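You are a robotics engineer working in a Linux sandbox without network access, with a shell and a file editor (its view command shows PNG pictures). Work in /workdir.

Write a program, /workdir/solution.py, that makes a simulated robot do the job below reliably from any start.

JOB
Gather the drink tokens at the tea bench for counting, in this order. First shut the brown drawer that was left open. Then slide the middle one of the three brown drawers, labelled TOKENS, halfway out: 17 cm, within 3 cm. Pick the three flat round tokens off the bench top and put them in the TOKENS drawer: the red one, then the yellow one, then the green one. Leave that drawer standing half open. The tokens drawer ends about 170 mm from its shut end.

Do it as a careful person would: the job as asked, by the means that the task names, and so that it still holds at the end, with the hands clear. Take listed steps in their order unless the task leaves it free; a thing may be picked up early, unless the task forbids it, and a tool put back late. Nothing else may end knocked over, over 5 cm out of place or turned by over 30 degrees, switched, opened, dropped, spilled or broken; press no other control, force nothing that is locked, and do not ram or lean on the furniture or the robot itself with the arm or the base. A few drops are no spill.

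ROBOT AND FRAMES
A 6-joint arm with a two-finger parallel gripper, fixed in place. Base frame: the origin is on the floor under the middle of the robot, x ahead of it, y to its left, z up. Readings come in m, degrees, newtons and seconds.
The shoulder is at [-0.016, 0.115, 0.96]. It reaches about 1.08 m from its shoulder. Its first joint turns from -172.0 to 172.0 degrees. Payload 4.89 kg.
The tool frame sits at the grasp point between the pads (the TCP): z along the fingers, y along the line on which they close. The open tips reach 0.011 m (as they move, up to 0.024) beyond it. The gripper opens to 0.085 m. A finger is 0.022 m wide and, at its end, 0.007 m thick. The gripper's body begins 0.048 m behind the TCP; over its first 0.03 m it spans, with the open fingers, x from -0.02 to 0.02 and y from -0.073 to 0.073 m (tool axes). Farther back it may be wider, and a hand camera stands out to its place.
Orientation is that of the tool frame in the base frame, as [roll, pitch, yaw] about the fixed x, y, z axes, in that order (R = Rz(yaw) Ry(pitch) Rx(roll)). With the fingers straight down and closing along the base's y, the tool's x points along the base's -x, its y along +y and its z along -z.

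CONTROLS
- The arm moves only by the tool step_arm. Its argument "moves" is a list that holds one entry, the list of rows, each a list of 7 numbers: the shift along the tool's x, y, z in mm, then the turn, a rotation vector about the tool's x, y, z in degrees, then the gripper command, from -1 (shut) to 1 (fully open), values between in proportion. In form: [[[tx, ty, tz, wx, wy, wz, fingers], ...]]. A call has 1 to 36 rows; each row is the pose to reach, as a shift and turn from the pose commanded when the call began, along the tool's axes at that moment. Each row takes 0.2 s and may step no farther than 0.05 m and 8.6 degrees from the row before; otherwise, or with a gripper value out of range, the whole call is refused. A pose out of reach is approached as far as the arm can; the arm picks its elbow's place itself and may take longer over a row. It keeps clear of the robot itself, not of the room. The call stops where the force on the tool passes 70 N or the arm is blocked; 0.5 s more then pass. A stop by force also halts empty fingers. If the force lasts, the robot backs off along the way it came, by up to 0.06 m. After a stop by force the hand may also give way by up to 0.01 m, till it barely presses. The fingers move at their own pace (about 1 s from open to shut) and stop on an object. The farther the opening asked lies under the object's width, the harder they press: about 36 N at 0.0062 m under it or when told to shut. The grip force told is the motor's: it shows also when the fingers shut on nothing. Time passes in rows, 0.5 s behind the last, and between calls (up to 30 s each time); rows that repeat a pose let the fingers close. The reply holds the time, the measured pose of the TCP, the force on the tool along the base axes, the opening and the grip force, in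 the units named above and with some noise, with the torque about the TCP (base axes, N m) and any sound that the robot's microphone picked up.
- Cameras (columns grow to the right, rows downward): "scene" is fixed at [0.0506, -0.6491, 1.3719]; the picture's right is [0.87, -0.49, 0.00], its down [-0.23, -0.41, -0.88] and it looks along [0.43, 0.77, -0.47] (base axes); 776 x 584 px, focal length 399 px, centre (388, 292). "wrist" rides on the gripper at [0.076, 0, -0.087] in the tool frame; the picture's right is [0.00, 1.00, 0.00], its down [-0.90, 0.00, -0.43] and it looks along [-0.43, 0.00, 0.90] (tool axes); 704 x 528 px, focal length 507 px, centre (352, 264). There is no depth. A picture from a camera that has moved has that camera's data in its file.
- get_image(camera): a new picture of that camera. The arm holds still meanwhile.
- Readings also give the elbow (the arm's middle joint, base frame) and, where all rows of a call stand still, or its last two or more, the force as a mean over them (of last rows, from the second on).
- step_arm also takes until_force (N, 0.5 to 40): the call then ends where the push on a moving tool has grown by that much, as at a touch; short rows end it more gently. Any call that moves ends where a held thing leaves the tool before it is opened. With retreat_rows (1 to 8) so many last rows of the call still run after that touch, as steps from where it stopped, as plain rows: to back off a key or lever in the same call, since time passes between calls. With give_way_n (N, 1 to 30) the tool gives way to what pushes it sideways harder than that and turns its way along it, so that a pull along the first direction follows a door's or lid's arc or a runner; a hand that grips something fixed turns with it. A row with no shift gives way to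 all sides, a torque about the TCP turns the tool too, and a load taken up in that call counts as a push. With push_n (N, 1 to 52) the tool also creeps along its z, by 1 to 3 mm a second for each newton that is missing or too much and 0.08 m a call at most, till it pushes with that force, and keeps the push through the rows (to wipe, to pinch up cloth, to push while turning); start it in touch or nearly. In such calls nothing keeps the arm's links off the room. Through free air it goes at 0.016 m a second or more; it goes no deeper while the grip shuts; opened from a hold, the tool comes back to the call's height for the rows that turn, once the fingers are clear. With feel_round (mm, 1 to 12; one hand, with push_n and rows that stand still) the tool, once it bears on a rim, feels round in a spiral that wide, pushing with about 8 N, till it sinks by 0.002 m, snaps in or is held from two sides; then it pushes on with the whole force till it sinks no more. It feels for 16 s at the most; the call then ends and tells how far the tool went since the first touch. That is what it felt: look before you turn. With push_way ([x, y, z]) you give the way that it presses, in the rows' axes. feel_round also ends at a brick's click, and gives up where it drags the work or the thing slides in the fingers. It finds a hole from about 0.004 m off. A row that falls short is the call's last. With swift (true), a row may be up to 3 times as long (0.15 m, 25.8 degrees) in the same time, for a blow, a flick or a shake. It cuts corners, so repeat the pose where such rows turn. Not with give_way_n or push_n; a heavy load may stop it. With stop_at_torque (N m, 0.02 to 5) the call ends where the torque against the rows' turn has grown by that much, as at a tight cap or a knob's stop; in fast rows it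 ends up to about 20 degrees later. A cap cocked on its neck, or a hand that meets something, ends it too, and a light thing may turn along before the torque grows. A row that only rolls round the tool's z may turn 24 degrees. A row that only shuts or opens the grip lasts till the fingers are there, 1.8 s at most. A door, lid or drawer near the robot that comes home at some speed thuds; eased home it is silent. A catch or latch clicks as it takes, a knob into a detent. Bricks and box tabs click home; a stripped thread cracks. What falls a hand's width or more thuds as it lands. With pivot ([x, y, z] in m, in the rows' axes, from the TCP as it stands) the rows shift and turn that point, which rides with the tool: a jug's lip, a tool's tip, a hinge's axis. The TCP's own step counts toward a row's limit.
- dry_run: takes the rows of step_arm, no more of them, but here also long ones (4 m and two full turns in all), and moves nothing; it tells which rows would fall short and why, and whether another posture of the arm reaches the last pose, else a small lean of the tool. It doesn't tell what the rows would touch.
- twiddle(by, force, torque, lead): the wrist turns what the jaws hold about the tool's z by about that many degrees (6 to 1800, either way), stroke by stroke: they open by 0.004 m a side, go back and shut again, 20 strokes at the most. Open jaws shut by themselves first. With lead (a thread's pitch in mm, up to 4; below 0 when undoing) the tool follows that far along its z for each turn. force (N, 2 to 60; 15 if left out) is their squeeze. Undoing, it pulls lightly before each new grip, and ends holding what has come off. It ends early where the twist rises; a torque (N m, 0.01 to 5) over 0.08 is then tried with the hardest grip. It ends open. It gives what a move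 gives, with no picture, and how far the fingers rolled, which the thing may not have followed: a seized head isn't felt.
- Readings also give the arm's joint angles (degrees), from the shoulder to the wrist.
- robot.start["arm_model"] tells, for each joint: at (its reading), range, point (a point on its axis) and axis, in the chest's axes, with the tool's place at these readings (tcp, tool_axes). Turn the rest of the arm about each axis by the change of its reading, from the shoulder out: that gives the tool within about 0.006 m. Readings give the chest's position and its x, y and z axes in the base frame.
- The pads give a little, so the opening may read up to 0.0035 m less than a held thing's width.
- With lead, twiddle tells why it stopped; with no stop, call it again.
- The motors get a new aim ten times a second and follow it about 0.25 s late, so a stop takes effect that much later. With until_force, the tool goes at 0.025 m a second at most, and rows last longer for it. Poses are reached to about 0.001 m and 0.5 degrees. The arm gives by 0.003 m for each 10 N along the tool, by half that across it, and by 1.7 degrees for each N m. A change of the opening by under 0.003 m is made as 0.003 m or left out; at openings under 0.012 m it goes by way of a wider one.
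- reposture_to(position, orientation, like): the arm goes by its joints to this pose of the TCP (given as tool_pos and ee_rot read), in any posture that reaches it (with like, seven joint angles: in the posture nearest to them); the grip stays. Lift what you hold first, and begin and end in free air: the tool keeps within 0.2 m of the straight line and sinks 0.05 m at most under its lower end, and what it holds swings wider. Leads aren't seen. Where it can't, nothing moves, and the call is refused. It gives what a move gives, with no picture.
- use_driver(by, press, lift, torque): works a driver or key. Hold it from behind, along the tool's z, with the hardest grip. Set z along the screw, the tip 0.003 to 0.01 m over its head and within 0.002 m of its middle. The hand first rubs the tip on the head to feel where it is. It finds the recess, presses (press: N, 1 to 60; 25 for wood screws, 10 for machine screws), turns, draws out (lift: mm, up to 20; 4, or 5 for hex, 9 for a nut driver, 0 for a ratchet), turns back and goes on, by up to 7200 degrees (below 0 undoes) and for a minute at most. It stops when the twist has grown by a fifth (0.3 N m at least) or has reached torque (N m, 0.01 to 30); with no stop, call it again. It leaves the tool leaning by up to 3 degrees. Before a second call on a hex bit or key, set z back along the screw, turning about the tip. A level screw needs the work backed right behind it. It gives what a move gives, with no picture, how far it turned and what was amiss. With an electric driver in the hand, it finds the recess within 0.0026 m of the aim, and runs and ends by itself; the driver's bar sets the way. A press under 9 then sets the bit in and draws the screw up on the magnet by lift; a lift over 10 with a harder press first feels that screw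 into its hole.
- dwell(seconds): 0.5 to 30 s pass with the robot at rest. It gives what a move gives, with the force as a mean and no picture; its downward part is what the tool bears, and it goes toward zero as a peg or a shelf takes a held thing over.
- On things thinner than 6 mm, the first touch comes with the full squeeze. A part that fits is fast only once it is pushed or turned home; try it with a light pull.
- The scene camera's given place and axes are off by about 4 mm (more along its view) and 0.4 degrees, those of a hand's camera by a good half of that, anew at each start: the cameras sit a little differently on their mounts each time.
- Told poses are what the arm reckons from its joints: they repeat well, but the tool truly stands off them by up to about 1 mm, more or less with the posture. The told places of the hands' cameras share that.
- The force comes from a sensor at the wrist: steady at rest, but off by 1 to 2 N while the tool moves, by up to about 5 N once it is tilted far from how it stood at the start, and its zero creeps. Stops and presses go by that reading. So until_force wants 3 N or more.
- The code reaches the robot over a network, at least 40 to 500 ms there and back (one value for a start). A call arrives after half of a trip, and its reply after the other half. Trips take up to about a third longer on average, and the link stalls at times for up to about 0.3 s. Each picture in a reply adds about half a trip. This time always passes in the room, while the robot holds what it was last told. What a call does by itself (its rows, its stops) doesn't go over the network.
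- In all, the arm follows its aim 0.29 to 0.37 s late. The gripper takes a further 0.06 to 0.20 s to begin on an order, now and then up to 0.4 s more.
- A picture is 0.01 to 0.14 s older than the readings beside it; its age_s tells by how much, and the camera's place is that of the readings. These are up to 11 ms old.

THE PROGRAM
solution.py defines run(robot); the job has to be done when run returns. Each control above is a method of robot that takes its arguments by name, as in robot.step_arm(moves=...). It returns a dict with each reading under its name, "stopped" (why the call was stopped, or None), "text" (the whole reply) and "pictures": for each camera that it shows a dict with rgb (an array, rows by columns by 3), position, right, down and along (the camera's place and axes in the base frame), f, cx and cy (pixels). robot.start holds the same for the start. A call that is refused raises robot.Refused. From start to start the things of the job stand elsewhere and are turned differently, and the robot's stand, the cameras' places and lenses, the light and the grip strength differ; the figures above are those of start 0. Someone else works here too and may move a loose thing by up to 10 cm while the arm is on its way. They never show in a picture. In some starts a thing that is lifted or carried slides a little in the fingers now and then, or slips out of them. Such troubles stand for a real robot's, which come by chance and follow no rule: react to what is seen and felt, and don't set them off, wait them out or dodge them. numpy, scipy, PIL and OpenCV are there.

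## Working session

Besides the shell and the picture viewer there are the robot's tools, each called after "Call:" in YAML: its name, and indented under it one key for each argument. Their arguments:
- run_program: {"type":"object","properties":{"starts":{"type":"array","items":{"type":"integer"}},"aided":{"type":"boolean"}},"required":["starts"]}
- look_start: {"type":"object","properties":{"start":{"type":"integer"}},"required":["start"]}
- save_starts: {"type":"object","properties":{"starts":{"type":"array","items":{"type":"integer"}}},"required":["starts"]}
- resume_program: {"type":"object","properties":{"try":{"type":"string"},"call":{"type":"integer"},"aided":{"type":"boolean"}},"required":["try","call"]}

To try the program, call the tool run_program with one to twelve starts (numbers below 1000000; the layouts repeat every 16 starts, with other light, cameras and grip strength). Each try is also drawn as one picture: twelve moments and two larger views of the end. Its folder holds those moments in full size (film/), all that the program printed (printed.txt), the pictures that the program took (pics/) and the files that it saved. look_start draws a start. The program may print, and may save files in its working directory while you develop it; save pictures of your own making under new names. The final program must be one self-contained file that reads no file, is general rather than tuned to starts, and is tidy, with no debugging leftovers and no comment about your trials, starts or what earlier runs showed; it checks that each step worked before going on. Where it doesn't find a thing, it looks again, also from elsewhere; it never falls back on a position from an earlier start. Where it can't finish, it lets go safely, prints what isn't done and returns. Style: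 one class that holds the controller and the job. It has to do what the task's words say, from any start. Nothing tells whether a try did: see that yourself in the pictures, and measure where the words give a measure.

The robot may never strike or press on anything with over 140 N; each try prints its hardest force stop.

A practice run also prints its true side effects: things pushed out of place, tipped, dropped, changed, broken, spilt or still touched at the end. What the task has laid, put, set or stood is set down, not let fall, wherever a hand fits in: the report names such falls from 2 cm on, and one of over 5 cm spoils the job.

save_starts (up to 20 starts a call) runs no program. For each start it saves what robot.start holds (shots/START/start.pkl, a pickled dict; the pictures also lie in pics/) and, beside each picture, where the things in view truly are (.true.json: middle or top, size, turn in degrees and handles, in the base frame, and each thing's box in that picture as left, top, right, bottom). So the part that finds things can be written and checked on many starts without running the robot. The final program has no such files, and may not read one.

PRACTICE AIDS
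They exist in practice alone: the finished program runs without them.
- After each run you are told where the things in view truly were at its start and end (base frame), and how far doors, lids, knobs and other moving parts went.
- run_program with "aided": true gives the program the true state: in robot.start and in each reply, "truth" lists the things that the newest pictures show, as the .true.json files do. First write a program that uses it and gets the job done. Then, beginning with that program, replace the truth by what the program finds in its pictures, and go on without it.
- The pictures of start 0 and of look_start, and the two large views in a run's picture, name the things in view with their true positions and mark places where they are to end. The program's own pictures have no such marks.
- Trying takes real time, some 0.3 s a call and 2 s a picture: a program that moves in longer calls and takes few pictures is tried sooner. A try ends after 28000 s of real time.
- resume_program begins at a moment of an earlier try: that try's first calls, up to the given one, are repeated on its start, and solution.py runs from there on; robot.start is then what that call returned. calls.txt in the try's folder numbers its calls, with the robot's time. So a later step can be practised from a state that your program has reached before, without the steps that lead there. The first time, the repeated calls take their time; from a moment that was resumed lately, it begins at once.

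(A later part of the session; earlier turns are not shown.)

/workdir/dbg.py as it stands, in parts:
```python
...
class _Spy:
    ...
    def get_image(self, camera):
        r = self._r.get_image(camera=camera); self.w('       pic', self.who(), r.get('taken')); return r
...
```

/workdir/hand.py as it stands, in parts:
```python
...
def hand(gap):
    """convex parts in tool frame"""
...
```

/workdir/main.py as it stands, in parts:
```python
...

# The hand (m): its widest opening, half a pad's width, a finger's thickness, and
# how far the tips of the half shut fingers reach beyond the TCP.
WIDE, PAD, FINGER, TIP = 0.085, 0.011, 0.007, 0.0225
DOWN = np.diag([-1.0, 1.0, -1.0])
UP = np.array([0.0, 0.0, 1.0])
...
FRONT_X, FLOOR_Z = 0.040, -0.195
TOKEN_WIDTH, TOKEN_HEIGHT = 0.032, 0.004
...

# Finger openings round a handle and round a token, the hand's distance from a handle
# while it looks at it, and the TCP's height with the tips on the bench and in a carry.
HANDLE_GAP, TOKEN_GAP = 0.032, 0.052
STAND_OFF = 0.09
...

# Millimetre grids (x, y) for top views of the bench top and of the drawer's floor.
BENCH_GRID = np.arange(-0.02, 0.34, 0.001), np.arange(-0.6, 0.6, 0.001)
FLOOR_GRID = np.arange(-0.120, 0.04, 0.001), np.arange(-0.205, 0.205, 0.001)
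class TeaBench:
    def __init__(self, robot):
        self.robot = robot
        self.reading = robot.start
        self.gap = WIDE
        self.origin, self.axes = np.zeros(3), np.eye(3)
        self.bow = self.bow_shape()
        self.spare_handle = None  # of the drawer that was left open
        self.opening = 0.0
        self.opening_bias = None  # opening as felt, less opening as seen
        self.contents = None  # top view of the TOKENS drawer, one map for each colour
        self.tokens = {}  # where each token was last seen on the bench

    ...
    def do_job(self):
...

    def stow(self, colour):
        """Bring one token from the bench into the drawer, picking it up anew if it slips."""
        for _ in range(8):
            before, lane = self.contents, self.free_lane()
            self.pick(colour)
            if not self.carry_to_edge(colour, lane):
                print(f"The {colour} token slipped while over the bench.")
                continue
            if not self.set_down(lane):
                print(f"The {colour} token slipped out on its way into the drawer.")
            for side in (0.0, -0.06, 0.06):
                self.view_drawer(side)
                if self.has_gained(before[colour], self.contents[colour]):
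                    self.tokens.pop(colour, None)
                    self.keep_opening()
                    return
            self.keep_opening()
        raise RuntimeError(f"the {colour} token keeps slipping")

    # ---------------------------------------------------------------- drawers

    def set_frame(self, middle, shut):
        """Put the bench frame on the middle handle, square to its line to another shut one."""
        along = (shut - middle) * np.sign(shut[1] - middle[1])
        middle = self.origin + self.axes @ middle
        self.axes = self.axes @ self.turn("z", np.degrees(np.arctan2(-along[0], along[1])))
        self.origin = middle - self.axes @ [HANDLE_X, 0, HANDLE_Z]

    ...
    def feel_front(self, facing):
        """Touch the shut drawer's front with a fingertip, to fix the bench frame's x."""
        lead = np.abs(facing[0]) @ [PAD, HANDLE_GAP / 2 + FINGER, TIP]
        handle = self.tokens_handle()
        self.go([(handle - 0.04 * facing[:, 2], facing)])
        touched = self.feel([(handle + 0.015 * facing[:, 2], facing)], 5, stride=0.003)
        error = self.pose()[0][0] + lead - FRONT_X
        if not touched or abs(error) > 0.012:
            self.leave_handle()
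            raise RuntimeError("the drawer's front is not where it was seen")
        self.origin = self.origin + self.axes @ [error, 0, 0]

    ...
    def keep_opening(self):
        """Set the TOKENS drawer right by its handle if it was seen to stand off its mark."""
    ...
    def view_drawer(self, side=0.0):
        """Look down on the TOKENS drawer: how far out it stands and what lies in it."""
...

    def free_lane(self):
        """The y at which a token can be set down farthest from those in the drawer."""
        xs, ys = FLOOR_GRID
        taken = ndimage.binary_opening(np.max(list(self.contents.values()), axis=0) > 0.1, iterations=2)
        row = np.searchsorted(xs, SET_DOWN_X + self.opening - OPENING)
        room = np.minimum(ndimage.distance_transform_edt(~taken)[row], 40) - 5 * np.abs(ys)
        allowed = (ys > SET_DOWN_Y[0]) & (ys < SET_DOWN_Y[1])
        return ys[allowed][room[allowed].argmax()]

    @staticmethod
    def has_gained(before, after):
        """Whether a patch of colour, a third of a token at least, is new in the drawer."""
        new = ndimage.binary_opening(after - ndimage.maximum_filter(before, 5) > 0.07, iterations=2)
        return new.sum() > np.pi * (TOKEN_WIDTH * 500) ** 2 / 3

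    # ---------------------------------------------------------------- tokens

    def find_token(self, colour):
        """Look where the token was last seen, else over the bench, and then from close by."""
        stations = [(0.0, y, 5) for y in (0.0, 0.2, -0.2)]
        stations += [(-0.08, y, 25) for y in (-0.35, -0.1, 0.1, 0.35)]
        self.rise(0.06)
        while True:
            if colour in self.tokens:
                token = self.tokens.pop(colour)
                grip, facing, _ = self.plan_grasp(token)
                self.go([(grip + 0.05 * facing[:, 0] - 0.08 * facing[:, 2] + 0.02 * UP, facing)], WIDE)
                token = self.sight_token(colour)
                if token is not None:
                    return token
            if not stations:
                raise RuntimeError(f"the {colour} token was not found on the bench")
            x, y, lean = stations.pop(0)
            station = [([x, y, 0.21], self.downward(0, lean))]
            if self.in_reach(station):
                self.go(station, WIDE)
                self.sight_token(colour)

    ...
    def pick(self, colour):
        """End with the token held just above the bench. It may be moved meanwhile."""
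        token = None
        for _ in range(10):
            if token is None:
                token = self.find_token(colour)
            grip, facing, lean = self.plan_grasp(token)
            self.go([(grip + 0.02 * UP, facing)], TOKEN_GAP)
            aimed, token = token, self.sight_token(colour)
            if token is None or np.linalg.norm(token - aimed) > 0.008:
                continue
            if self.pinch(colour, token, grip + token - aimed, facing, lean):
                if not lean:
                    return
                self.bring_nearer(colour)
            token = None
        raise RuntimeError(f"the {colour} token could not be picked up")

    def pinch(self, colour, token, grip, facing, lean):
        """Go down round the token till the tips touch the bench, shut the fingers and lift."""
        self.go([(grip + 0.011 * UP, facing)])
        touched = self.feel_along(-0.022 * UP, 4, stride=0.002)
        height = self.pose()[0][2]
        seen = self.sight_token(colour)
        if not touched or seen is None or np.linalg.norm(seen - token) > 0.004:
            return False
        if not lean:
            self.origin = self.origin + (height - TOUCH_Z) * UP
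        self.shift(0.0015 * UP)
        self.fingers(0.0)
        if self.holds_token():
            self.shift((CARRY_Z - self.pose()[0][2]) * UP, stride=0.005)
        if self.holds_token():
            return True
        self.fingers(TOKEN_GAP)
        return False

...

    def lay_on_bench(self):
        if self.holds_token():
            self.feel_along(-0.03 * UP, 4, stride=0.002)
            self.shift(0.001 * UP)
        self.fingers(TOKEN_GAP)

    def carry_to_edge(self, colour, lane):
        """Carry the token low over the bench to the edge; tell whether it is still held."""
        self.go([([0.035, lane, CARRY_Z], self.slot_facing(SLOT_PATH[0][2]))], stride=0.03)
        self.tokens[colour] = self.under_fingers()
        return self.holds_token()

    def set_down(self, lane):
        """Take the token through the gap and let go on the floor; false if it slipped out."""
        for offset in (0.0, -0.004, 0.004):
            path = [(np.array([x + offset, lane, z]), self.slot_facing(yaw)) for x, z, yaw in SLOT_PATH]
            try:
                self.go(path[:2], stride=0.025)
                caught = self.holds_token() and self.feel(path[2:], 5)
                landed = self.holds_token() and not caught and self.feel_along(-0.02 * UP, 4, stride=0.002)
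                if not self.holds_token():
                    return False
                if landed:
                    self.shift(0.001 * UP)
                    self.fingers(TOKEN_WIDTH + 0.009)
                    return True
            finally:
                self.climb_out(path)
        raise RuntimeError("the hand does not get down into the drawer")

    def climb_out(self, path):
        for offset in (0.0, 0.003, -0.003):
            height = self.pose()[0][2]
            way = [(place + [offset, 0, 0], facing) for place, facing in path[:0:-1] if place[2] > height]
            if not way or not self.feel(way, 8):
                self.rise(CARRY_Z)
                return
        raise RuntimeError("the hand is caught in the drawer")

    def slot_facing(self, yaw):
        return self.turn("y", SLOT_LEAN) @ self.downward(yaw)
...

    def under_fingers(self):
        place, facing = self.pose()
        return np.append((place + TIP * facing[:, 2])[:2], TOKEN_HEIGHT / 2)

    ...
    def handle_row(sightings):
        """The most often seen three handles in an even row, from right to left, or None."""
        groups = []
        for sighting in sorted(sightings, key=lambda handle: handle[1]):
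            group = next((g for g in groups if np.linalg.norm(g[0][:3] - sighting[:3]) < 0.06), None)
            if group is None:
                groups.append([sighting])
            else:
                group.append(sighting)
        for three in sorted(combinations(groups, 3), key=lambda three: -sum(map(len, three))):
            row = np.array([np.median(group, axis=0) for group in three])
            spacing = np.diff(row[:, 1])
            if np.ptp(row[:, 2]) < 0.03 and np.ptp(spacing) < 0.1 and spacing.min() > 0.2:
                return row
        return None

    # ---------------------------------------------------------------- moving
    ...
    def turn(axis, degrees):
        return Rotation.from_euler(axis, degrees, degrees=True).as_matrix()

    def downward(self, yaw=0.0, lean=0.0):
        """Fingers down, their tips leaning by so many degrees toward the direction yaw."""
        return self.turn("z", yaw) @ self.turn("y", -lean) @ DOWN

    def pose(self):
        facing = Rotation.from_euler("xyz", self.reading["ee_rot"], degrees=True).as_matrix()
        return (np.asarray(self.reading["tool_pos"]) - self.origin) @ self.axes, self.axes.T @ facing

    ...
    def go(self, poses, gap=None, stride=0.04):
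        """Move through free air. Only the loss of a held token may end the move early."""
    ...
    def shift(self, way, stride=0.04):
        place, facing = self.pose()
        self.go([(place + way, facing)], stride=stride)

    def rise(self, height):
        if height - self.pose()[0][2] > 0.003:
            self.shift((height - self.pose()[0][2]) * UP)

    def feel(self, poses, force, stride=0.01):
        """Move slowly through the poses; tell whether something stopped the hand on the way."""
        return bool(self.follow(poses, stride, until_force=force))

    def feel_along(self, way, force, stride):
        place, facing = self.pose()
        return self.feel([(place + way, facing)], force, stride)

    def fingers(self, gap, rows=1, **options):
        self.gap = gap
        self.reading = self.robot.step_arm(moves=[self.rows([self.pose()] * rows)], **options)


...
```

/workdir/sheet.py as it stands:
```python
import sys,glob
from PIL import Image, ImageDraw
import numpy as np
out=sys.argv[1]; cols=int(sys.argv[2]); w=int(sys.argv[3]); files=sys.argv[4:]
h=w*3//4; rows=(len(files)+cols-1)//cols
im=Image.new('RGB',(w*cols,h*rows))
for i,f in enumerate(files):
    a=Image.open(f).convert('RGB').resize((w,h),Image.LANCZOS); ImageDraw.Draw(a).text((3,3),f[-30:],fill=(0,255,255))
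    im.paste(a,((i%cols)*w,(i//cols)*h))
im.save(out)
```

```bash
cd /workdir && cp main.py main_rim.py && python3 - <<'E'
s=open('main.py').read()
def sub(a,b):
    global s
    assert s.count(a)==1,(s.count(a),a)
    s=s.replace(a,b)
def between(a,b,new):
    global s
    i=s.index(a); j=s.index(b,i); s=s[:i]+new+s[j:]

between("# The hand (m)","DOWN =","""# The hand (m): its widest opening, half a pad's width, a finger's thickness, and
# how far the tips of the nearly shut fingers reach beyond the TCP.
WIDE, PAD, FINGER, TIP = 0.085, 0.011, 0.007, 0.0235
""")
between("# Finger openings round","# Millimetre grids","""# Finger openings: round a handle, round a token's rim, round its faces, and just loose.
HANDLE_GAP, RIM_GAP, FACE_GAP, LOOSE_GAP = 0.032, 0.052, 0.024, 0.009

# The hand's distance from a handle while it looks at it, and the TCP's height with
# the open tips on the bench and in a carry.
STAND_OFF, TOUCH_Z, CARRY_Z = 0.09, 0.0212, 0.036

# The x of a token's middle where it lies over the edge, and where it is stood on its rim.
EDGE_X, STAND_X = 0.006, 0.045

# The hand passes between the bench's edge and the drawer's front only in the upper
# part of the allowed 0.14 to 0.20 m, leaning, and with its camera turned along the gap.
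OPENING, OPENING_SLACK = 0.188, 0.006
SLOT_LEAN, SLOT_YAW = 9, 55
SLOT_PATH = ((-0.081, 0.042), (-0.081, -0.060), (-0.074, -0.112), (-0.074, -0.140))  # x, z

# Where a token comes to lie: its x, its shift in y as it tips over, and the span of lanes.
LANDING_X, LANDING_SHIFT, LANES = -0.094, 0.012, (-0.115, 0.115)

""")
sub("""        self.gap = WIDE
""","""        self.gap = WIDE
        self.span = TOKEN_WIDTH  # of the token, the way that the fingers last shut on it
""")
between("    def stow(self, colour):","    # ---------------------------------------------------------------- drawers",'''    def stow(self, colour):
        """Bring one token from the bench into the drawer, picking it up anew if it slips."""
        before, lane = self.contents[colour], self.free_lane()
        for _ in range(8):
            if not self.pick(colour):
                break
            if self.regrip(colour, lane) and self.set_down(lane):
                break
            print(f"The {colour} token slipped out of the fingers.")
        self.tokens.pop(colour, None)
        for side in (0.0, -0.06, 0.06):
            self.view_drawer(side)
            if self.has_gained(before, self.contents[colour]):
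                self.keep_opening()
                return
        raise RuntimeError(f"the {colour} token is not seen to have reached the drawer")

''')
between("    def free_lane(self):","    # ---------------------------------------------------------------- tokens",'''    def free_lane(self):
        """The y at which to set a token down, so that it lies clear of those in the drawer."""
        xs, ys = FLOOR_GRID
        taken = ndimage.binary_opening(np.max(list(self.contents.values()), axis=0) > 0.1, iterations=2)
        row = np.searchsorted(xs, LANDING_X + self.opening - OPENING)
        lanes = ys - LANDING_SHIFT
        room = np.minimum(ndimage.distance_transform_edt(~taken)[row], 40) - 5 * np.abs(lanes)
        allowed = (lanes > LANES[0]) & (lanes < LANES[1])
        return lanes[allowed][room[allowed].argmax()]

    @staticmethod
    def has_gained(before, after):
        """Whether a patch of colour, a third of a token at least, is new in the drawer."""
        new = ndimage.binary_opening((after > 0.06) & (ndimage.maximum_filter(before, 5) < after / 4),
                                     iterations=2)
        return new.sum() > np.pi * (TOKEN_WIDTH * 500) ** 2 / 3

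''')
sub("""                raise RuntimeError(f"the {colour} token was not found on the bench")
""","""                return None
""")
sub('''        """End with the token held just above the bench. It may be moved meanwhile."""
        token = None
        for _ in range(10):
            if token is None:
                token = self.find_token(colour)
''','''        """Lift the token by its rim; false if it is not on the bench. It may be moved meanwhile."""
        token = None
        for _ in range(10):
            token = self.find_token(colour) if token is None else token
            if token is None:
                return False
''')
sub("""                if not lean:
                    return
""","""                if not lean:
                    return True
""")
sub("""        self.fingers(0.0)
        if self.holds_token():
            self.shift((CARRY_Z""","""        if self.shut_on(TOKEN_WIDTH):
            self.shift((CARRY_Z""")
between("    def lay_on_bench(self):","    def under_fingers(self):",'''    def lay_on_bench(self):
        """Lower a token that is held by its rim and let go; tell whether it was held till then."""
        if self.holds_token():
            self.feel_along(-0.03 * UP, 4, stride=0.002)
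            self.shift(0.001 * UP)
        held = self.holds_token()
        self.fingers(RIM_GAP)
        return held

    def regrip(self, colour, lane):
        """Trade the slight hold on the rim for a deep one on the faces; false if the token is lost."""
        others = [place for name, place in self.tokens.items() if name != colour]

        def room(y):
            return min([0.07] + [np.linalg.norm(place[:2] - [STAND_X, y]) for place in others])

        y = max(lane + np.arange(-6, 7) * 0.02, key=lambda y: room(y) - 0.01 * abs(y - lane))
        held = self.lay_over_edge(y) and self.take_by_faces(y) and self.deepen_grip()
        self.tokens[colour] = self.under_fingers()
        return held

    def lay_over_edge(self, y):
        """Skim the token over the bench till a third of it stands out, and let go."""
        across, skim = self.downward(90), TIP + 0.004
        self.go([([STAND_X, y, CARRY_Z], across)], stride=0.03)
        if self.holds_token():
            self.go([([STAND_X - 0.015, y, skim], across), ([EDGE_X, y, skim], across)], stride=0.008)
        return self.lay_on_bench()

    def take_by_faces(self, y):
        """Pinch the part that stands out with a nearly level hand, and swing it upright."""
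        def tips_at(x, z, lean):
            facing = self.turn("y", -lean) @ self.downward(90)
            return [x, y, z] - TIP * facing[:, 2], facing

        self.rise(0.045)
        self.go([tips_at(-0.03, 0.03, 40), tips_at(-0.02, 0.0055, 80)], FACE_GAP)
        self.feel([tips_at(-0.0005, 0.0055, 80)], 5, stride=0.005)
        if not self.shut_on(TOKEN_HEIGHT):
            self.go([tips_at(-0.02, 0.0055, 80)], FACE_GAP)
            self.go([tips_at(-0.03, 0.03, 40), tips_at(EDGE_X, 0.04, 0)])
            return False
        swing = [tips_at(0.0, 0.014, 80), tips_at(0.02, 0.02, 80), tips_at(STAND_X, 0.033, 0)]
        self.go(swing, stride=0.02)
        if not self.holds_token():
            self.go([tips_at(0.02, 0.06, 0)])
        return self.holds_token()

    def deepen_grip(self):
        """Stand the token on the bench between the loose fingers and take it lower down."""
        self.feel_along(-0.025 * UP, 3, stride=0.002)
        if not self.holds_token():
            return False
        self.fingers(LOOSE_GAP)
        self.shift((TIP + 0.006 - self.pose()[0][2]) * UP, stride=0.005)
        return self.shut_on(TOKEN_HEIGHT)

    def set_down(self, lane):
        """Take the token through the gap and leave it on the floor; false if it slipped out."""
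        facing = self.turn("y", SLOT_LEAN) @ self.downward(SLOT_YAW)
        self.rise(SLOT_PATH[0][1])
        for offset in (0.0, -0.004, 0.004):
            path = [(np.array([x + offset, lane, z]), facing) for x, z in SLOT_PATH]
            try:
                if self.holds_token():
                    self.go(path[:2], stride=0.03)
                caught = self.holds_token() and self.feel(path[2:], 5)
                landed = self.holds_token() and not caught and self.feel_along(-0.04 * UP, 3, stride=0.003)
                if not self.holds_token():
                    return False
                if landed:
                    self.tip_over()
                    return True
            finally:
                self.climb_out(path)
        raise RuntimeError("the hand does not get down into the drawer")

    def tip_over(self):
        """Let go of the standing token and lean it over toward the drawer's front."""
        self.fingers(LOOSE_GAP + 0.003)
        place, facing = self.pose()
        place[2] = FLOOR_Z + TIP + 0.022
        self.feel([(place, facing), (place + [-0.002, 0.026, 0.004], facing)], 8, stride=0.005)

    def climb_out(self, path):
        for offset in (0.0, 0.003, -0.003):
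            _, y, height = self.pose()[0]
            way = [([x + offset, y, z], facing) for (x, _, z), facing in path[:0:-1] if z > height]
            if not way or not self.feel(way, 8):
                self.rise(SLOT_PATH[0][1])
                return
        raise RuntimeError("the hand is caught in the drawer")

    def shut_on(self, span):
        self.span = span
        self.fingers(0.0)
        return self.holds_token()

    def holds_token(self):
        slack = 0.0015 + 0.1 * self.span
        return self.gap == 0.0 and abs(self.reading["finger_gap"] - self.span) < slack

''')
s=s.replace("TOKEN_GAP","RIM_GAP")
sub("lead = np.abs(facing[0]) @ [PAD, HANDLE_GAP / 2 + FINGER, TIP]","lead = np.abs(facing[0]) @ [PAD, HANDLE_GAP / 2 + FINGER, TIP - 0.001]")
open('main.py','w').write(s)

d=open('dbg.py').read()
d=d.replace("new = ndimage.binary_opening(after - ndimage.maximum_filter(before, 5) > 0.07, iterations=2)","new = ndimage.binary_opening((after > 0.06) & (ndimage.maximum_filter(before, 5) < after / 4), iterations=2)")
open('dbg.py','w').write(d)
E
cat > dbg2.py <<'E'


class Logged2(Logged):
    def rel(self, tag):
        r = self.robot._r.get_image(camera='wrist'); p, R = self.pose()
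        c = [x for x in r.get('truth', []) if x['name'] == 'drink token']
        if not c: self.robot.w('         REL', tag, 'unseen'); return
        x = min(c, key=lambda x: np.linalg.norm((np.array(x['centre']) - self.origin) @ self.axes - p - 0.02 * R[:, 2]))
        c = (np.array(x['centre']) - self.origin) @ self.axes
        self.robot.w('         REL', tag, np.round((c - p) @ R * 1000, 1).tolist(), 'at', np.round(c * 1000, 1).tolist(), x.get('tilt'))
    def take_by_faces(self, y):
        self.rel('laid'); r = super().take_by_faces(y); self.rel('upright'); return r
    def deepen_grip(self):
        r = super().deepen_grip(); self.rel('deep'); return r
    def tip_over(self):
        self.rel('floor'); super().tip_over(); self.rel('tipped')
def run(robot):
    spy = _Spy(robot); spy.job = Logged2(spy); spy.job.do_job()
E
cat > /tmp/c.py <<'E'
from hand import *; from kin import turn,downward
def clr(p,R,gap,d=0.188):
    P=np.concatenate([V@R.T+p for V in hand(gap).values()])
    def sd(x0,x1,z0,z1):
        dx=np.maximum(x0-P[:,0],P[:,0]-x1); dz=np.maximum(z0-P[:,2],P[:,2]-z1)
        return (np.hypot(np.maximum(dx,0),np.maximum(dz,0))+np.minimum(np.maximum(dx,dz),0)).min()
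    return sd(0,0.6,-0.036,0),sd(0.056-d-0.016,0.056-d,-0.3,-0.044)
def tips(x,z,l):
    R=turn('y',-l)@downward(90); return np.array([x,0,z])-0.0235*R[:,2],R
from scipy.spatial.transform import Rotation as Rot
def path(P,gap):
    for (a,A),(b,B) in zip(P,P[1:]):
        w=Rot.from_matrix(A.T@B).as_rotvec()
        print(np.round(np.min([clr(a+(b-a)*k,A@Rot.from_rotvec(w*k).as_matrix(),gap) for k in np.linspace(0,1,21)],0)*1000,1))
path([tips(0.006,0.0215,0),tips(-0.03,0.03,40),tips(-0.02,0.0055,80),tips(-0.0005,0.0055,80)],0.024)
path([tips(-0.0005,0.0055,80),tips(0,0.014,80),tips(0.02,0.02,80),tips(0.045,0.033,0)],0.004)
E
PYTHONPATH=. python3 /tmp/c.py; cat main.py dbg.py dbg2.py > solution.py; python3 -c "import solution"
```

```text
[20.8 91. ]
[21.4  6.9]
[1.9 6.9]
[ 1. 30.]
[ 4.8 33.6]
[ 5.3 54.1]
```

```bash
cd /workdir && sed -i 's/tips_at(-0.02, 0.0055, 80)/tips_at(-0.016, 0.0055, 80)/; s/y = max(lane + np.arange(-6, 7) \* 0.02, key/y = max(np.linspace(*LANES, 47), key/' main.py && grep -n "0.016, 0.0055\|linspace(\*LANES" main.py && cat main.py dbg.py dbg2.py > solution.py
```

```text
366:        y = max(np.linspace(*LANES, 47), key=lambda y: room(y) - 0.01 * abs(y - lane))
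386:        self.go([tips_at(-0.03, 0.03, 40), tips_at(-0.016, 0.0055, 80)], FACE_GAP)
389:            self.go([tips_at(-0.016, 0.0055, 80)], FACE_GAP)
```

Call:
run_program:
  starts: [20,24,25]
  aided: true

```text
start 20: the program ran to its end; ended at 285 s after 184 calls; force stops 0; side effects: none; picture: runs/013_start20/film.png
truly, at the start (base frame, m): spoons drawer middle [0.728, 0.221, 0.764], slid to 0.15 (shut 0.0, open 0.336); tokens drawer middle [0.878, -0.23, 0.764], slid to 0.0 (shut 0.0, open 0.336); drink token middle [0.825, -0.034, 0.922], turned -137.0 degrees; drink token middle [0.766, -0.23, 0.922], turned 175.0 degrees; drink token middle [0.801, -0.45, 0.922], turned -104.0 degrees
truly, at the end (base frame, m): spoons drawer middle [0.878, 0.221, 0.764], slid to 0.0 (shut 0.0, open 0.336); tokens drawer middle [0.69, -0.23, 0.764], slid to 0.1883 (shut 0.0, open 0.336); drink token middle [0.599, -0.134, 0.727], turned -14.0 degrees; inside of the tokens drawer top [0.735, -0.23, 0.725], turned 0.0 degrees; drink token middle [0.603, -0.193, 0.727], turned -119.0 degrees; drink token middle [0.603, -0.301, 0.727], turned -15.0 degrees; drink token middle [0.633, -0.221, 0.727], turned 1.0 degrees; drink token middle [0.632, -0.26, 0.727], turned -102.0 degrees; drink token middle [0.679, -0.221, 0.727], turned -106.0 degrees; drink token middle [0.678, -0.263, 0.727], turned 139.0 degrees; drink token middle [0.637, -0.154, 0.727], turned -178.0 degrees; drink token middle [0.633, -0.327, 0.727], turned -54.0 degrees; drink token middle [0.676, -0.15, 0.727], turned 146.0 degrees; drink token middle [0.718, -0.216, 0.727], turned -119.0 degrees; drink token middle [0.719, -0.261, 0.727], turned 174.0 degrees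; drink token middle [0.675, -0.327, 0.727], turned -104.0 degrees
truly, parts that move: spoons drawer slides from 0 (shut) to 336 (open) mm: 150 at the start, 0 to 150.4 on the way, 0 at the end; tokens drawer slides from 0 (shut) to 336 (open) mm: 0 at the start, 0 to 188.4 on the way, 188.3 at the end; coffee cupboard door turns from 0 (shut) to 110 (open) degrees: 0 at the start, 0 to 0 on the way, 0 at the end; tea cupboard door turns from 0 (shut) to 110 (open) degrees: 0 at the start, 0 to 0 on the way, 0 at the end; matches drawer slides from 0 (shut) to 336 (open) mm: 0 at the start, 0 to 0 on the way, 0 at the end
The red token slipped out of the fingers.
Done. The TOKENS drawer stands 188 mm open.

start 24: the program ran to its end; ended at 253 s after 169 calls; force stops 0; side effects: none; picture: runs/013_start24/film.png
truly, at the start (base frame, m): spoons drawer middle [0.728, 0.221, 0.764], slid to 0.15 (shut 0.0, open 0.336); tokens drawer middle [0.878, -0.23, 0.764], slid to 0.0 (shut 0.0, open 0.336); drink token middle [0.782, -0.089, 0.922], turned 46.0 degrees; drink token middle [0.787, -0.182, 0.922], turned 130.0 degrees; drink token middle [0.832, -0.418, 0.922], turned 88.0 degrees
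truly, at the end (base frame, m): spoons drawer middle [0.878, 0.221, 0.764], slid to -0.0 (shut 0.0, open 0.336); tokens drawer middle [0.691, -0.23, 0.764], slid to 0.1867 (shut 0.0, open 0.336); drink token middle [0.606, -0.187, 0.727], turned 94.0 degrees; inside of the tokens drawer top [0.737, -0.23, 0.725], turned 0.0 degrees; drink token middle [0.599, -0.299, 0.727], turned -144.0 degrees; drink token middle [0.596, -0.134, 0.727], turned -146.0 degrees; drink token middle [0.635, -0.221, 0.727], turned 1.0 degrees; drink token middle [0.634, -0.26, 0.727], turned -102.0 degrees; drink token middle [0.681, -0.221, 0.727], turned -106.0 degrees; drink token middle [0.636, -0.152, 0.727], turned -178.0 degrees; drink token middle [0.68, -0.263, 0.727], turned 139.0 degrees; drink token middle [0.678, -0.15, 0.727], turned 146.0 degrees; drink token middle [0.634, -0.327, 0.727], turned -54.0 degrees; drink token middle [0.72, -0.216, 0.727], turned -119.0 degrees; drink token middle [0.72, -0.261, 0.727], turned 174.0 degrees; drink token middle [0.677, -0.327, 0.727], turned -104.0 degrees
truly, parts that move: spoons drawer slides from 0 (shut) to 336 (open) mm: 150 at the start, -0 to 150 on the way, -0 at the end; tokens drawer slides from 0 (shut) to 336 (open) mm: 0 at the start, 0 to 186.9 on the way, 186.7 at the end; coffee cupboard door turns from 0 (shut) to 110 (open) degrees: 0 at the start, 0 to 0 on the way, 0 at the end; tea cupboard door turns from 0 (shut) to 110 (open) degrees: 0 at the start, 0 to 0 on the way, 0 at the end; matches drawer slides from 0 (shut) to 336 (open) mm: 0 at the start, 0 to 0 on the way, 0 at the end
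Done. The TOKENS drawer stands 187 mm open.

start 25: the program ran to its end; ended at 252 s after 169 calls; force stops 0; side effects: none; picture: runs/013_start25/film.png
truly, at the start (base frame, m): spoons drawer middle [0.778, 0.271, 0.764], slid to 0.15 (shut 0.0, open 0.336); tokens drawer middle [0.928, -0.18, 0.764], slid to 0.0 (shut 0.0, open 0.336); drink token middle [0.792, -0.014, 0.922], turned 148.0 degrees; drink token middle [0.896, -0.159, 0.922], turned -30.0 degrees; drink token middle [0.826, -0.341, 0.922], turned -180.0 degrees
truly, at the end (base frame, m): spoons drawer middle [0.928, 0.271, 0.764], slid to -0.0 (shut 0.0, open 0.336); tokens drawer middle [0.74, -0.18, 0.764], slid to 0.1878 (shut 0.0, open 0.336); drink token middle [0.645, -0.141, 0.727], turned -150.0 degrees; inside of the tokens drawer top [0.786, -0.18, 0.725], turned 0.0 degrees; drink token middle [0.656, -0.078, 0.727], turned 23.0 degrees; drink token middle [0.657, -0.267, 0.741], turned -127.0 degrees; drink token middle [0.684, -0.171, 0.727], turned 1.0 degrees; drink token middle [0.683, -0.21, 0.727], turned -102.0 degrees; drink token middle [0.729, -0.171, 0.727], turned -106.0 degrees; drink token middle [0.729, -0.213, 0.727], turned 139.0 degrees; drink token middle [0.685, -0.102, 0.727], turned -178.0 degrees; drink token middle [0.683, -0.277, 0.727], turned -54.0 degrees; drink token middle [0.727, -0.1, 0.727], turned 146.0 degrees; drink token middle [0.769, -0.166, 0.727], turned -119.0 degrees; drink token middle [0.769, -0.211, 0.727], turned 174.0 degrees; drink token middle [0.726, -0.277, 0.727], turned -104.0 degrees
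truly, parts that move: spoons drawer slides from 0 (shut) to 336 (open) mm: 150 at the start, 0 to 150 on the way, -0 at the end; tokens drawer slides from 0 (shut) to 336 (open) mm: 0 at the start, 0 to 188 on the way, 187.8 at the end; coffee cupboard door turns from 0 (shut) to 110 (open) degrees: 0 at the start, 0 to 0 on the way, 0 at the end; tea cupboard door turns from 0 (shut) to 110 (open) degrees: 0 at the start, 0 to 0 on the way, 0 at the end; matches drawer slides from 0 (shut) to 336 (open) mm: 0 at the start, 0 to 0 on the way, 0 at the end
Done. The TOKENS drawer stands 188 mm open.
```

```bash
cd /workdir && for s in 20 24 25; do echo == $s; grep "REL\|left the tool\|gain\|heard" runs/013_start$s/log.txt | cut -c1-190; done; echo; grep -v pic runs/013_start25/log.txt | tail -32 | cut -c1-190
```

```text
== 20
  80.1 lay_over_edge<regrip<stow 14  [67.8, 121.2, 35.6] [179.8, 0.1, -114.0] F [-0.1, 0.7, 0.4] gap 0.0 stopped in row 11: the held thing left the tool;
         REL laid [-0.4, 0.6, 22.6] at [5.4, 95.1, 2.6] 0
         REL upright [-0.2, 0.4, 30.1] at [44.4, 95.1, 25.6] 89
         REL deep [1.1, 0.8, 12.8] at [44.4, 94.1, 16.6] 90
         REL floor [1.5, 1.0, 12.5] at [-77.6, 93.1, -178.4] 97
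         REL tipped [22.5, -6.0, 48.6] at [-91.6, 98.1, -192.4] 0
         gain 834 0.29
         REL laid [-0.7, 1.0, 22.9] at [5.4, 35.1, 2.4] 0
         REL upright [1.1, 0.5, 34.1] at [44.4, 33.1, 22.4] 88
         REL deep [0.2, 0.4, 13.4] at [44.4, 34.1, 16.4] 90
         REL floor [0.4, 1.1, 32.1] at [-79.6, 33.1, -178.6] 97
         REL tipped [18.2, -8.0, 48.3] at [-87.6, 39.1, -192.6] 0
         gain 896 0.34
         REL laid [-1.7, 0.5, 22.8] at [5.5, -72.9, 2.6] 0
         REL upright [-2.5, -0.0, 30.0] at [45.5, -72.9, 25.6] 89
         REL deep [-4.6, 0.3, 13.4] at [45.5, -70.9, 16.6] 90
         REL floor [-3.7, 0.7, 13.0] at [-74.5, -71.9, -178.4] 97
         REL tipped [18.2, -7.9, 48.1] at [-87.5, -68.9, -192.4] 0
         gain 749 0.17
== 24
         REL laid [-1.6, 0.1, 22.9] at [6.5, 1.8, 2.1] 0
         REL upright [-2.9, 0.0, 31.3] at [45.5, 2.9, 25.1] 88
         REL deep [-5.0, 0.7, 12.7] at [44.5, 4.9, 16.1] 90
         REL floor [-4.9, 0.5, 17.4] at [-74.5, 35.6, -178.9] 98
         REL tipped [14.5, -9.8, 47.9] at [-84.6, 40.6, -192.9] 0
         gain 880 0.33
         REL laid [-2.1, 0.4, 22.9] at [4.7, -72.2, 2.1] 0
         REL upright [-2.7, 0.3, 29.7] at [44.7, -72.1, 27.1] 89
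         REL deep [-5.0, 0.0, 13.2] at [44.7, -70.1, 16.1] 90
         REL floor [-5.5, 0.9, 13.0] at [-74.3, -71.4, -178.9] 98
         REL tipped [21.3, -6.3, 49.7] at [-91.3, -71.4, -192.9] 0
         gain 905 0.33
         REL laid [-2.3, 0.1, 23.1] at [6.3, 91.8, 2.1] 0
         REL upright [-3.5, -0.4, 31.1] at [45.3, 93.9, 25.1] 89
         REL deep [-2.5, 0.2, 13.3] at [45.3, 92.9, 16.1] 90
         REL floor [-2.0, 1.3, 12.9] at [-75.7, 94.6, -178.9] 98
         REL tipped [-21.1, -24.4, 42.7] at [-50.8, 121.7, -192.9] 0
         gain 553 0.1
== 25
         REL laid [1.4, 0.5, 22.3] at [5.7, 33.9, 2.9] 0
         REL upright [2.2, -0.7, 30.3] at [45.7, 32.9, 25.9] 89
         REL deep [2.8, -0.3, 12.9] at [45.7, 31.9, 16.9] 90
         REL floor [2.5, 0.0, 14.8] at [-77.3, 31.0, -178.1] 97
         REL tipped [23.2, -2.4, 48.9] at [-95.3, 38.0, -192.1] 0
         gain 874 0.34
         REL laid [1.0, -0.3, 22.0] at [5.7, 93.9, 3.0] 0
         REL upright [1.6, 0.0, 29.5] at [44.7, 92.9, 27.0] 89
         REL deep [-0.2, 0.2, 12.6] at [44.7, 94.9, 17.0] 90
         REL floor [-0.9, -0.2, 15.1] at [-75.3, 96.0, -178.0] 97
         REL tipped [17.4, -11.2, 47.2] at [-84.3, 101.0, -192.0] 0
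         gain 900 0.29
         REL laid [-0.1, 0.2, 22.2] at [5.6, -75.1, 3.0] 0
         REL upright [-0.1, -0.7, 29.9] at [45.6, -74.1, 26.0] 89
         REL deep [0.3, -0.4, 12.0] at [45.6, -75.1, 17.0] 90
         REL floor [0.4, -0.6, 11.8] at [-75.4, -76.0, -178.0] 97
         REL tipped [-29.7, -10.4, 42.7] at [-57.4, -31.0, -192.0] 0
         gain 311 0.19

 204.8 lay_over_edge<regrip<stow 7  [5.8, -75.2, 27.3] [179.8, -0.2, -90.0] F [1.1, -0.4, 0.3] gap 0.0312 
 206.3 lay_on_bench<lay_over_edge<regrip 16 {'until_force': 4} [5.9, -75.1, 24.3] [179.8, -0.2, -90.0] F [0.3, -0.8, 0.9] gap 0.0312 stopped in row 4: the force on the tool changed 
 207.2 lay_on_bench<lay_over_edge<regrip 1  [5.9, -75.1, 25.2] [179.8, -0.2, -90.0] F [0.0, -1.0, 0.3] gap 0.0312 
 208.5 fingers<lay_on_bench<lay_over_edge 1  [5.9, -75.1, 25.2] [179.8, -0.2, -90.0] F [-0.2, -1.1, 0.4] gap 0.052 
         REL laid [-0.1, 0.2, 22.2] at [5.6, -75.1, 3.0] 0
 209.6 rise<take_by_faces<take_by_faces 1  [5.9, -75.3, 45.3] [179.8, -0.2, -90.0] F [0.1, -0.1, -0.1] gap 0.052 
 212.7 take_by_faces<take_by_faces<regrip 12  [-39.3, -74.8, 9.5] [-100.1, 0.1, -89.7] F [0.8, 0.3, -1.1] gap 0.024 
 214.3 take_by_faces<take_by_faces<regrip 4 {'until_force': 5} [-23.4, -75.4, 9.4] [-100.0, 0.2, -90.1] F [0.7, 0.9, -1.6] gap 0.024 
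 215.8 fingers<shut_on<take_by_faces 1  [-23.5, -75.5, 9.6] [-99.9, 0.2, -90.1] F [1.0, 0.7, -0.3] gap 0.004 
 219.5 take_by_faces<take_by_faces<regrip 15  [44.9, -74.3, 55.9] [180.0, 0.1, -89.9] F [0.8, -0.4, -0.3] gap 0.004 
         REL upright [-0.1, -0.7, 29.9] at [45.6, -74.1, 26.0] 89
 221.8 deepen_grip<deepen_grip<regrip 13 {'until_force': 3} [45.1, -74.7, 47.2] [-179.9, 0.1, -89.9] F [0.7, -0.1, 0.6] gap 0.004 stopped in row 8: the force on the tool changed 
 223.4 fingers<deepen_grip<deepen_grip 1  [45.1, -74.7, 47.3] [-179.9, 0.0, -89.9] F [0.3, 0.0, 0.3] gap 0.01 
 224.9 deepen_grip<deepen_grip<regrip 4  [45.2, -74.8, 29.0] [-179.9, 0.1, -89.9] F [0.6, -0.1, 1.2] gap 0.01 
 226.0 fingers<shut_on<deepen_grip 1  [45.2, -74.8, 29.0] [-179.9, 0.1, -89.9] F [0.1, -0.1, 0.5] gap 0.004 
         REL deep [0.3, -0.4, 12.0] at [45.6, -75.1, 17.0] 90
 227.1 rise<set_down<stow 1  [45.2, -74.8, 41.9] [-179.9, 0.1, -89.9] F [-0.1, -0.1, -1.1] gap 0.004 
 229.8 set_down<stow 10  [-81.2, -74.9, -59.9] [172.5, -5.1, -124.6] F [0.5, -0.7, 0.9] gap 0.004 
 233.8 set_down<stow 9 {'until_force': 5} [-73.8, -75.4, -139.5] [172.5, -5.1, -124.6] F [1.3, 0.2, 0.6] gap 0.004 
 236.8 set_down<stow 14 {'until_force': 3} [-73.8, -75.3, -166.3] [172.5, -5.1, -124.6] F [-0.2, -0.4, 0.6] gap 0.004 stopped in row 12: the force on the tool changed
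         REL floor [0.4, -0.6, 11.8] at [-75.4, -76.0, -178.0] 97
 238.7 fingers<tip_over<tip_over 1  [-73.8, -75.3, -166.3] [172.5, -5.1, -124.6] F [-0.2, -0.6, -0.2] gap 0.012 
 241.4 tip_over<tip_over<set_down 10 {'until_force': 8} [-75.9, -49.4, -145.8] [172.5, -5.2, -124.6] F [1.0, 0.2, -0.2] gap 0.012 
         REL tipped [-29.7, -10.4, 42.7] at [-57.4, -31.0, -192.0] 0
 245.8 climb_out<set_down<stow 10 {'until_force': 8} [-81.7, -49.2, -60.1] [172.5, -5.1, -124.7] F [0.3, 0.0, -0.1] gap 0.012 
 247.1 rise<climb_out<set_down 3  [-81.4, -48.4, 42.4] [173.0, -5.3, -124.7] F [0.3, 1.0, 0.0] gap 0.012 
 248.0 rise<view_drawer<view_drawer 1  [-81.5, -47.9, 59.4] [172.9, -5.3, -124.7] F [0.9, -0.7, -0.3] gap 0.012 
 250.3 view_drawer<view_drawer<stow 8  [-79.4, -0.0, 100.3] [179.9, -10.0, 179.9] F [0.9, -0.9, -0.4] gap 0.0853 
         handle [-178.9, 0.1, -160.5]
         opening 0.1878 bias -0.0010647327889766744 origin [0.7403, -0.1789, 0.919] yaw 0.04 lane -0.064
         gain 311 0.19
 252.0 rise 3  [-79.4, -0.2, 200.6] [179.8, -9.9, 180.0] F [0.1, 0.5, -0.6] gap 0.0853 
```

```bash
cd /workdir && python3 sheet.py /tmp/a.png 3 560 $(ls runs/013_start25/pics/*wrist.png | tail -n 3) $(ls runs/013_start24/pics/*wrist.png | tail -n 3) $(ls runs/013_start20/pics/*wrist.png | tail -n 3)
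```

```text
(no output)
```

View /tmp/a.png

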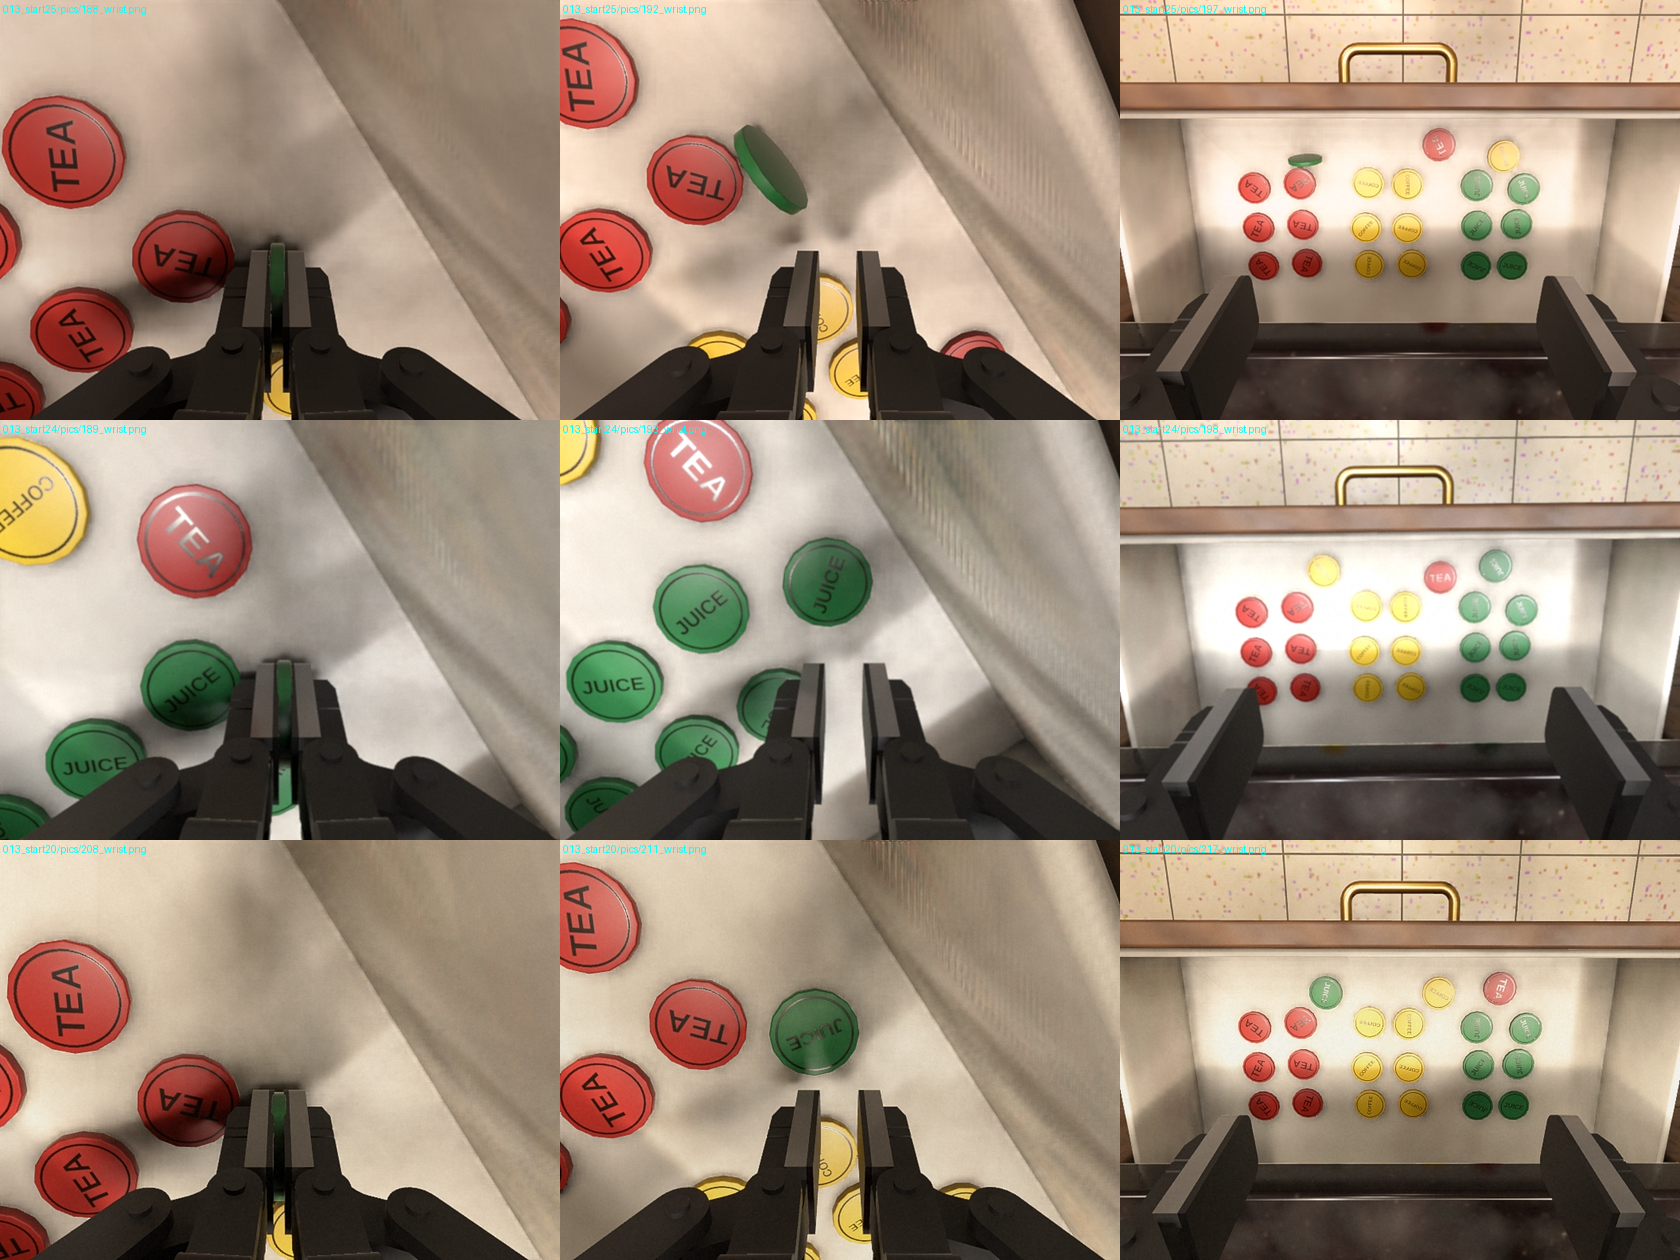

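```bash
cd /workdir && cat > ed.py <<'E'
s=open('/workdir/main.py').read()
def sub(a,b):
    global s
    assert s.count(a)==1,(s.count(a),a)
    s=s.replace(a,b)
def between(a,b,new):
    global s
    i=s.index(a); j=s.index(b,i); s=s[:i]+new+s[j:]
def save(): open('/workdir/main.py','w').write(s)
E
python3 - <<'E'
from ed import *
sub("(-0.074, -0.112), (-0.074, -0.140))","(-0.074, -0.112), (-0.074, -0.130))")
sub("self.feel_along(-0.04 * UP, 3, stride=0.003)","self.feel_along(-0.05 * UP, 3, stride=0.003)")
sub("""        swing = [tips_at(0.0, 0.014, 80), tips_at(0.02, 0.02, 80), tips_at(STAND_X, 0.033, 0)]
        self.go(swing, stride=0.02)
""","""        self.go([tips_at(0.0, 0.011, 80), tips_at(0.007, 0.018, 60), tips_at(0.025, 0.024, 40),
                 tips_at(STAND_X, 0.028, 0)], stride=0.02)
""")
sub("self.shift((TIP + 0.006 - self.pose()[0][2]) * UP, stride=0.005)","self.shift((TIP + 0.004 - self.pose()[0][2]) * UP, stride=0.005)")
sub("""        place[2] = FLOOR_Z + TIP + 0.022
        self.feel([(place, facing), (place + [-0.002, 0.026, 0.004], facing)], 8, stride=0.005)
""","""        place[2] = FLOOR_Z + TIP + 0.019
        push = ([0, 0, 0], [-0.006, 0.005, 0], [-0.006, 0.020, 0.004])
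        self.feel([(place + way, facing) for way in push], 8, stride=0.005)
""")
save()
E
cat >> /tmp/c.py <<'E'
print(); path([tips(-0.0005,0.0055,80),tips(0,0.011,80),tips(0.007,0.018,60),tips(0.025,0.024,40),tips(0.045,0.028,0)],0.004)
E
PYTHONPATH=. python3 /tmp/c.py | tail -4; cat main.py dbg.py dbg2.py > solution.py
```

```text
[ 0.9 30. ]
[ 1.9 32.2]
[ 9.6 60.7]
[ 17.4 108.5]
```

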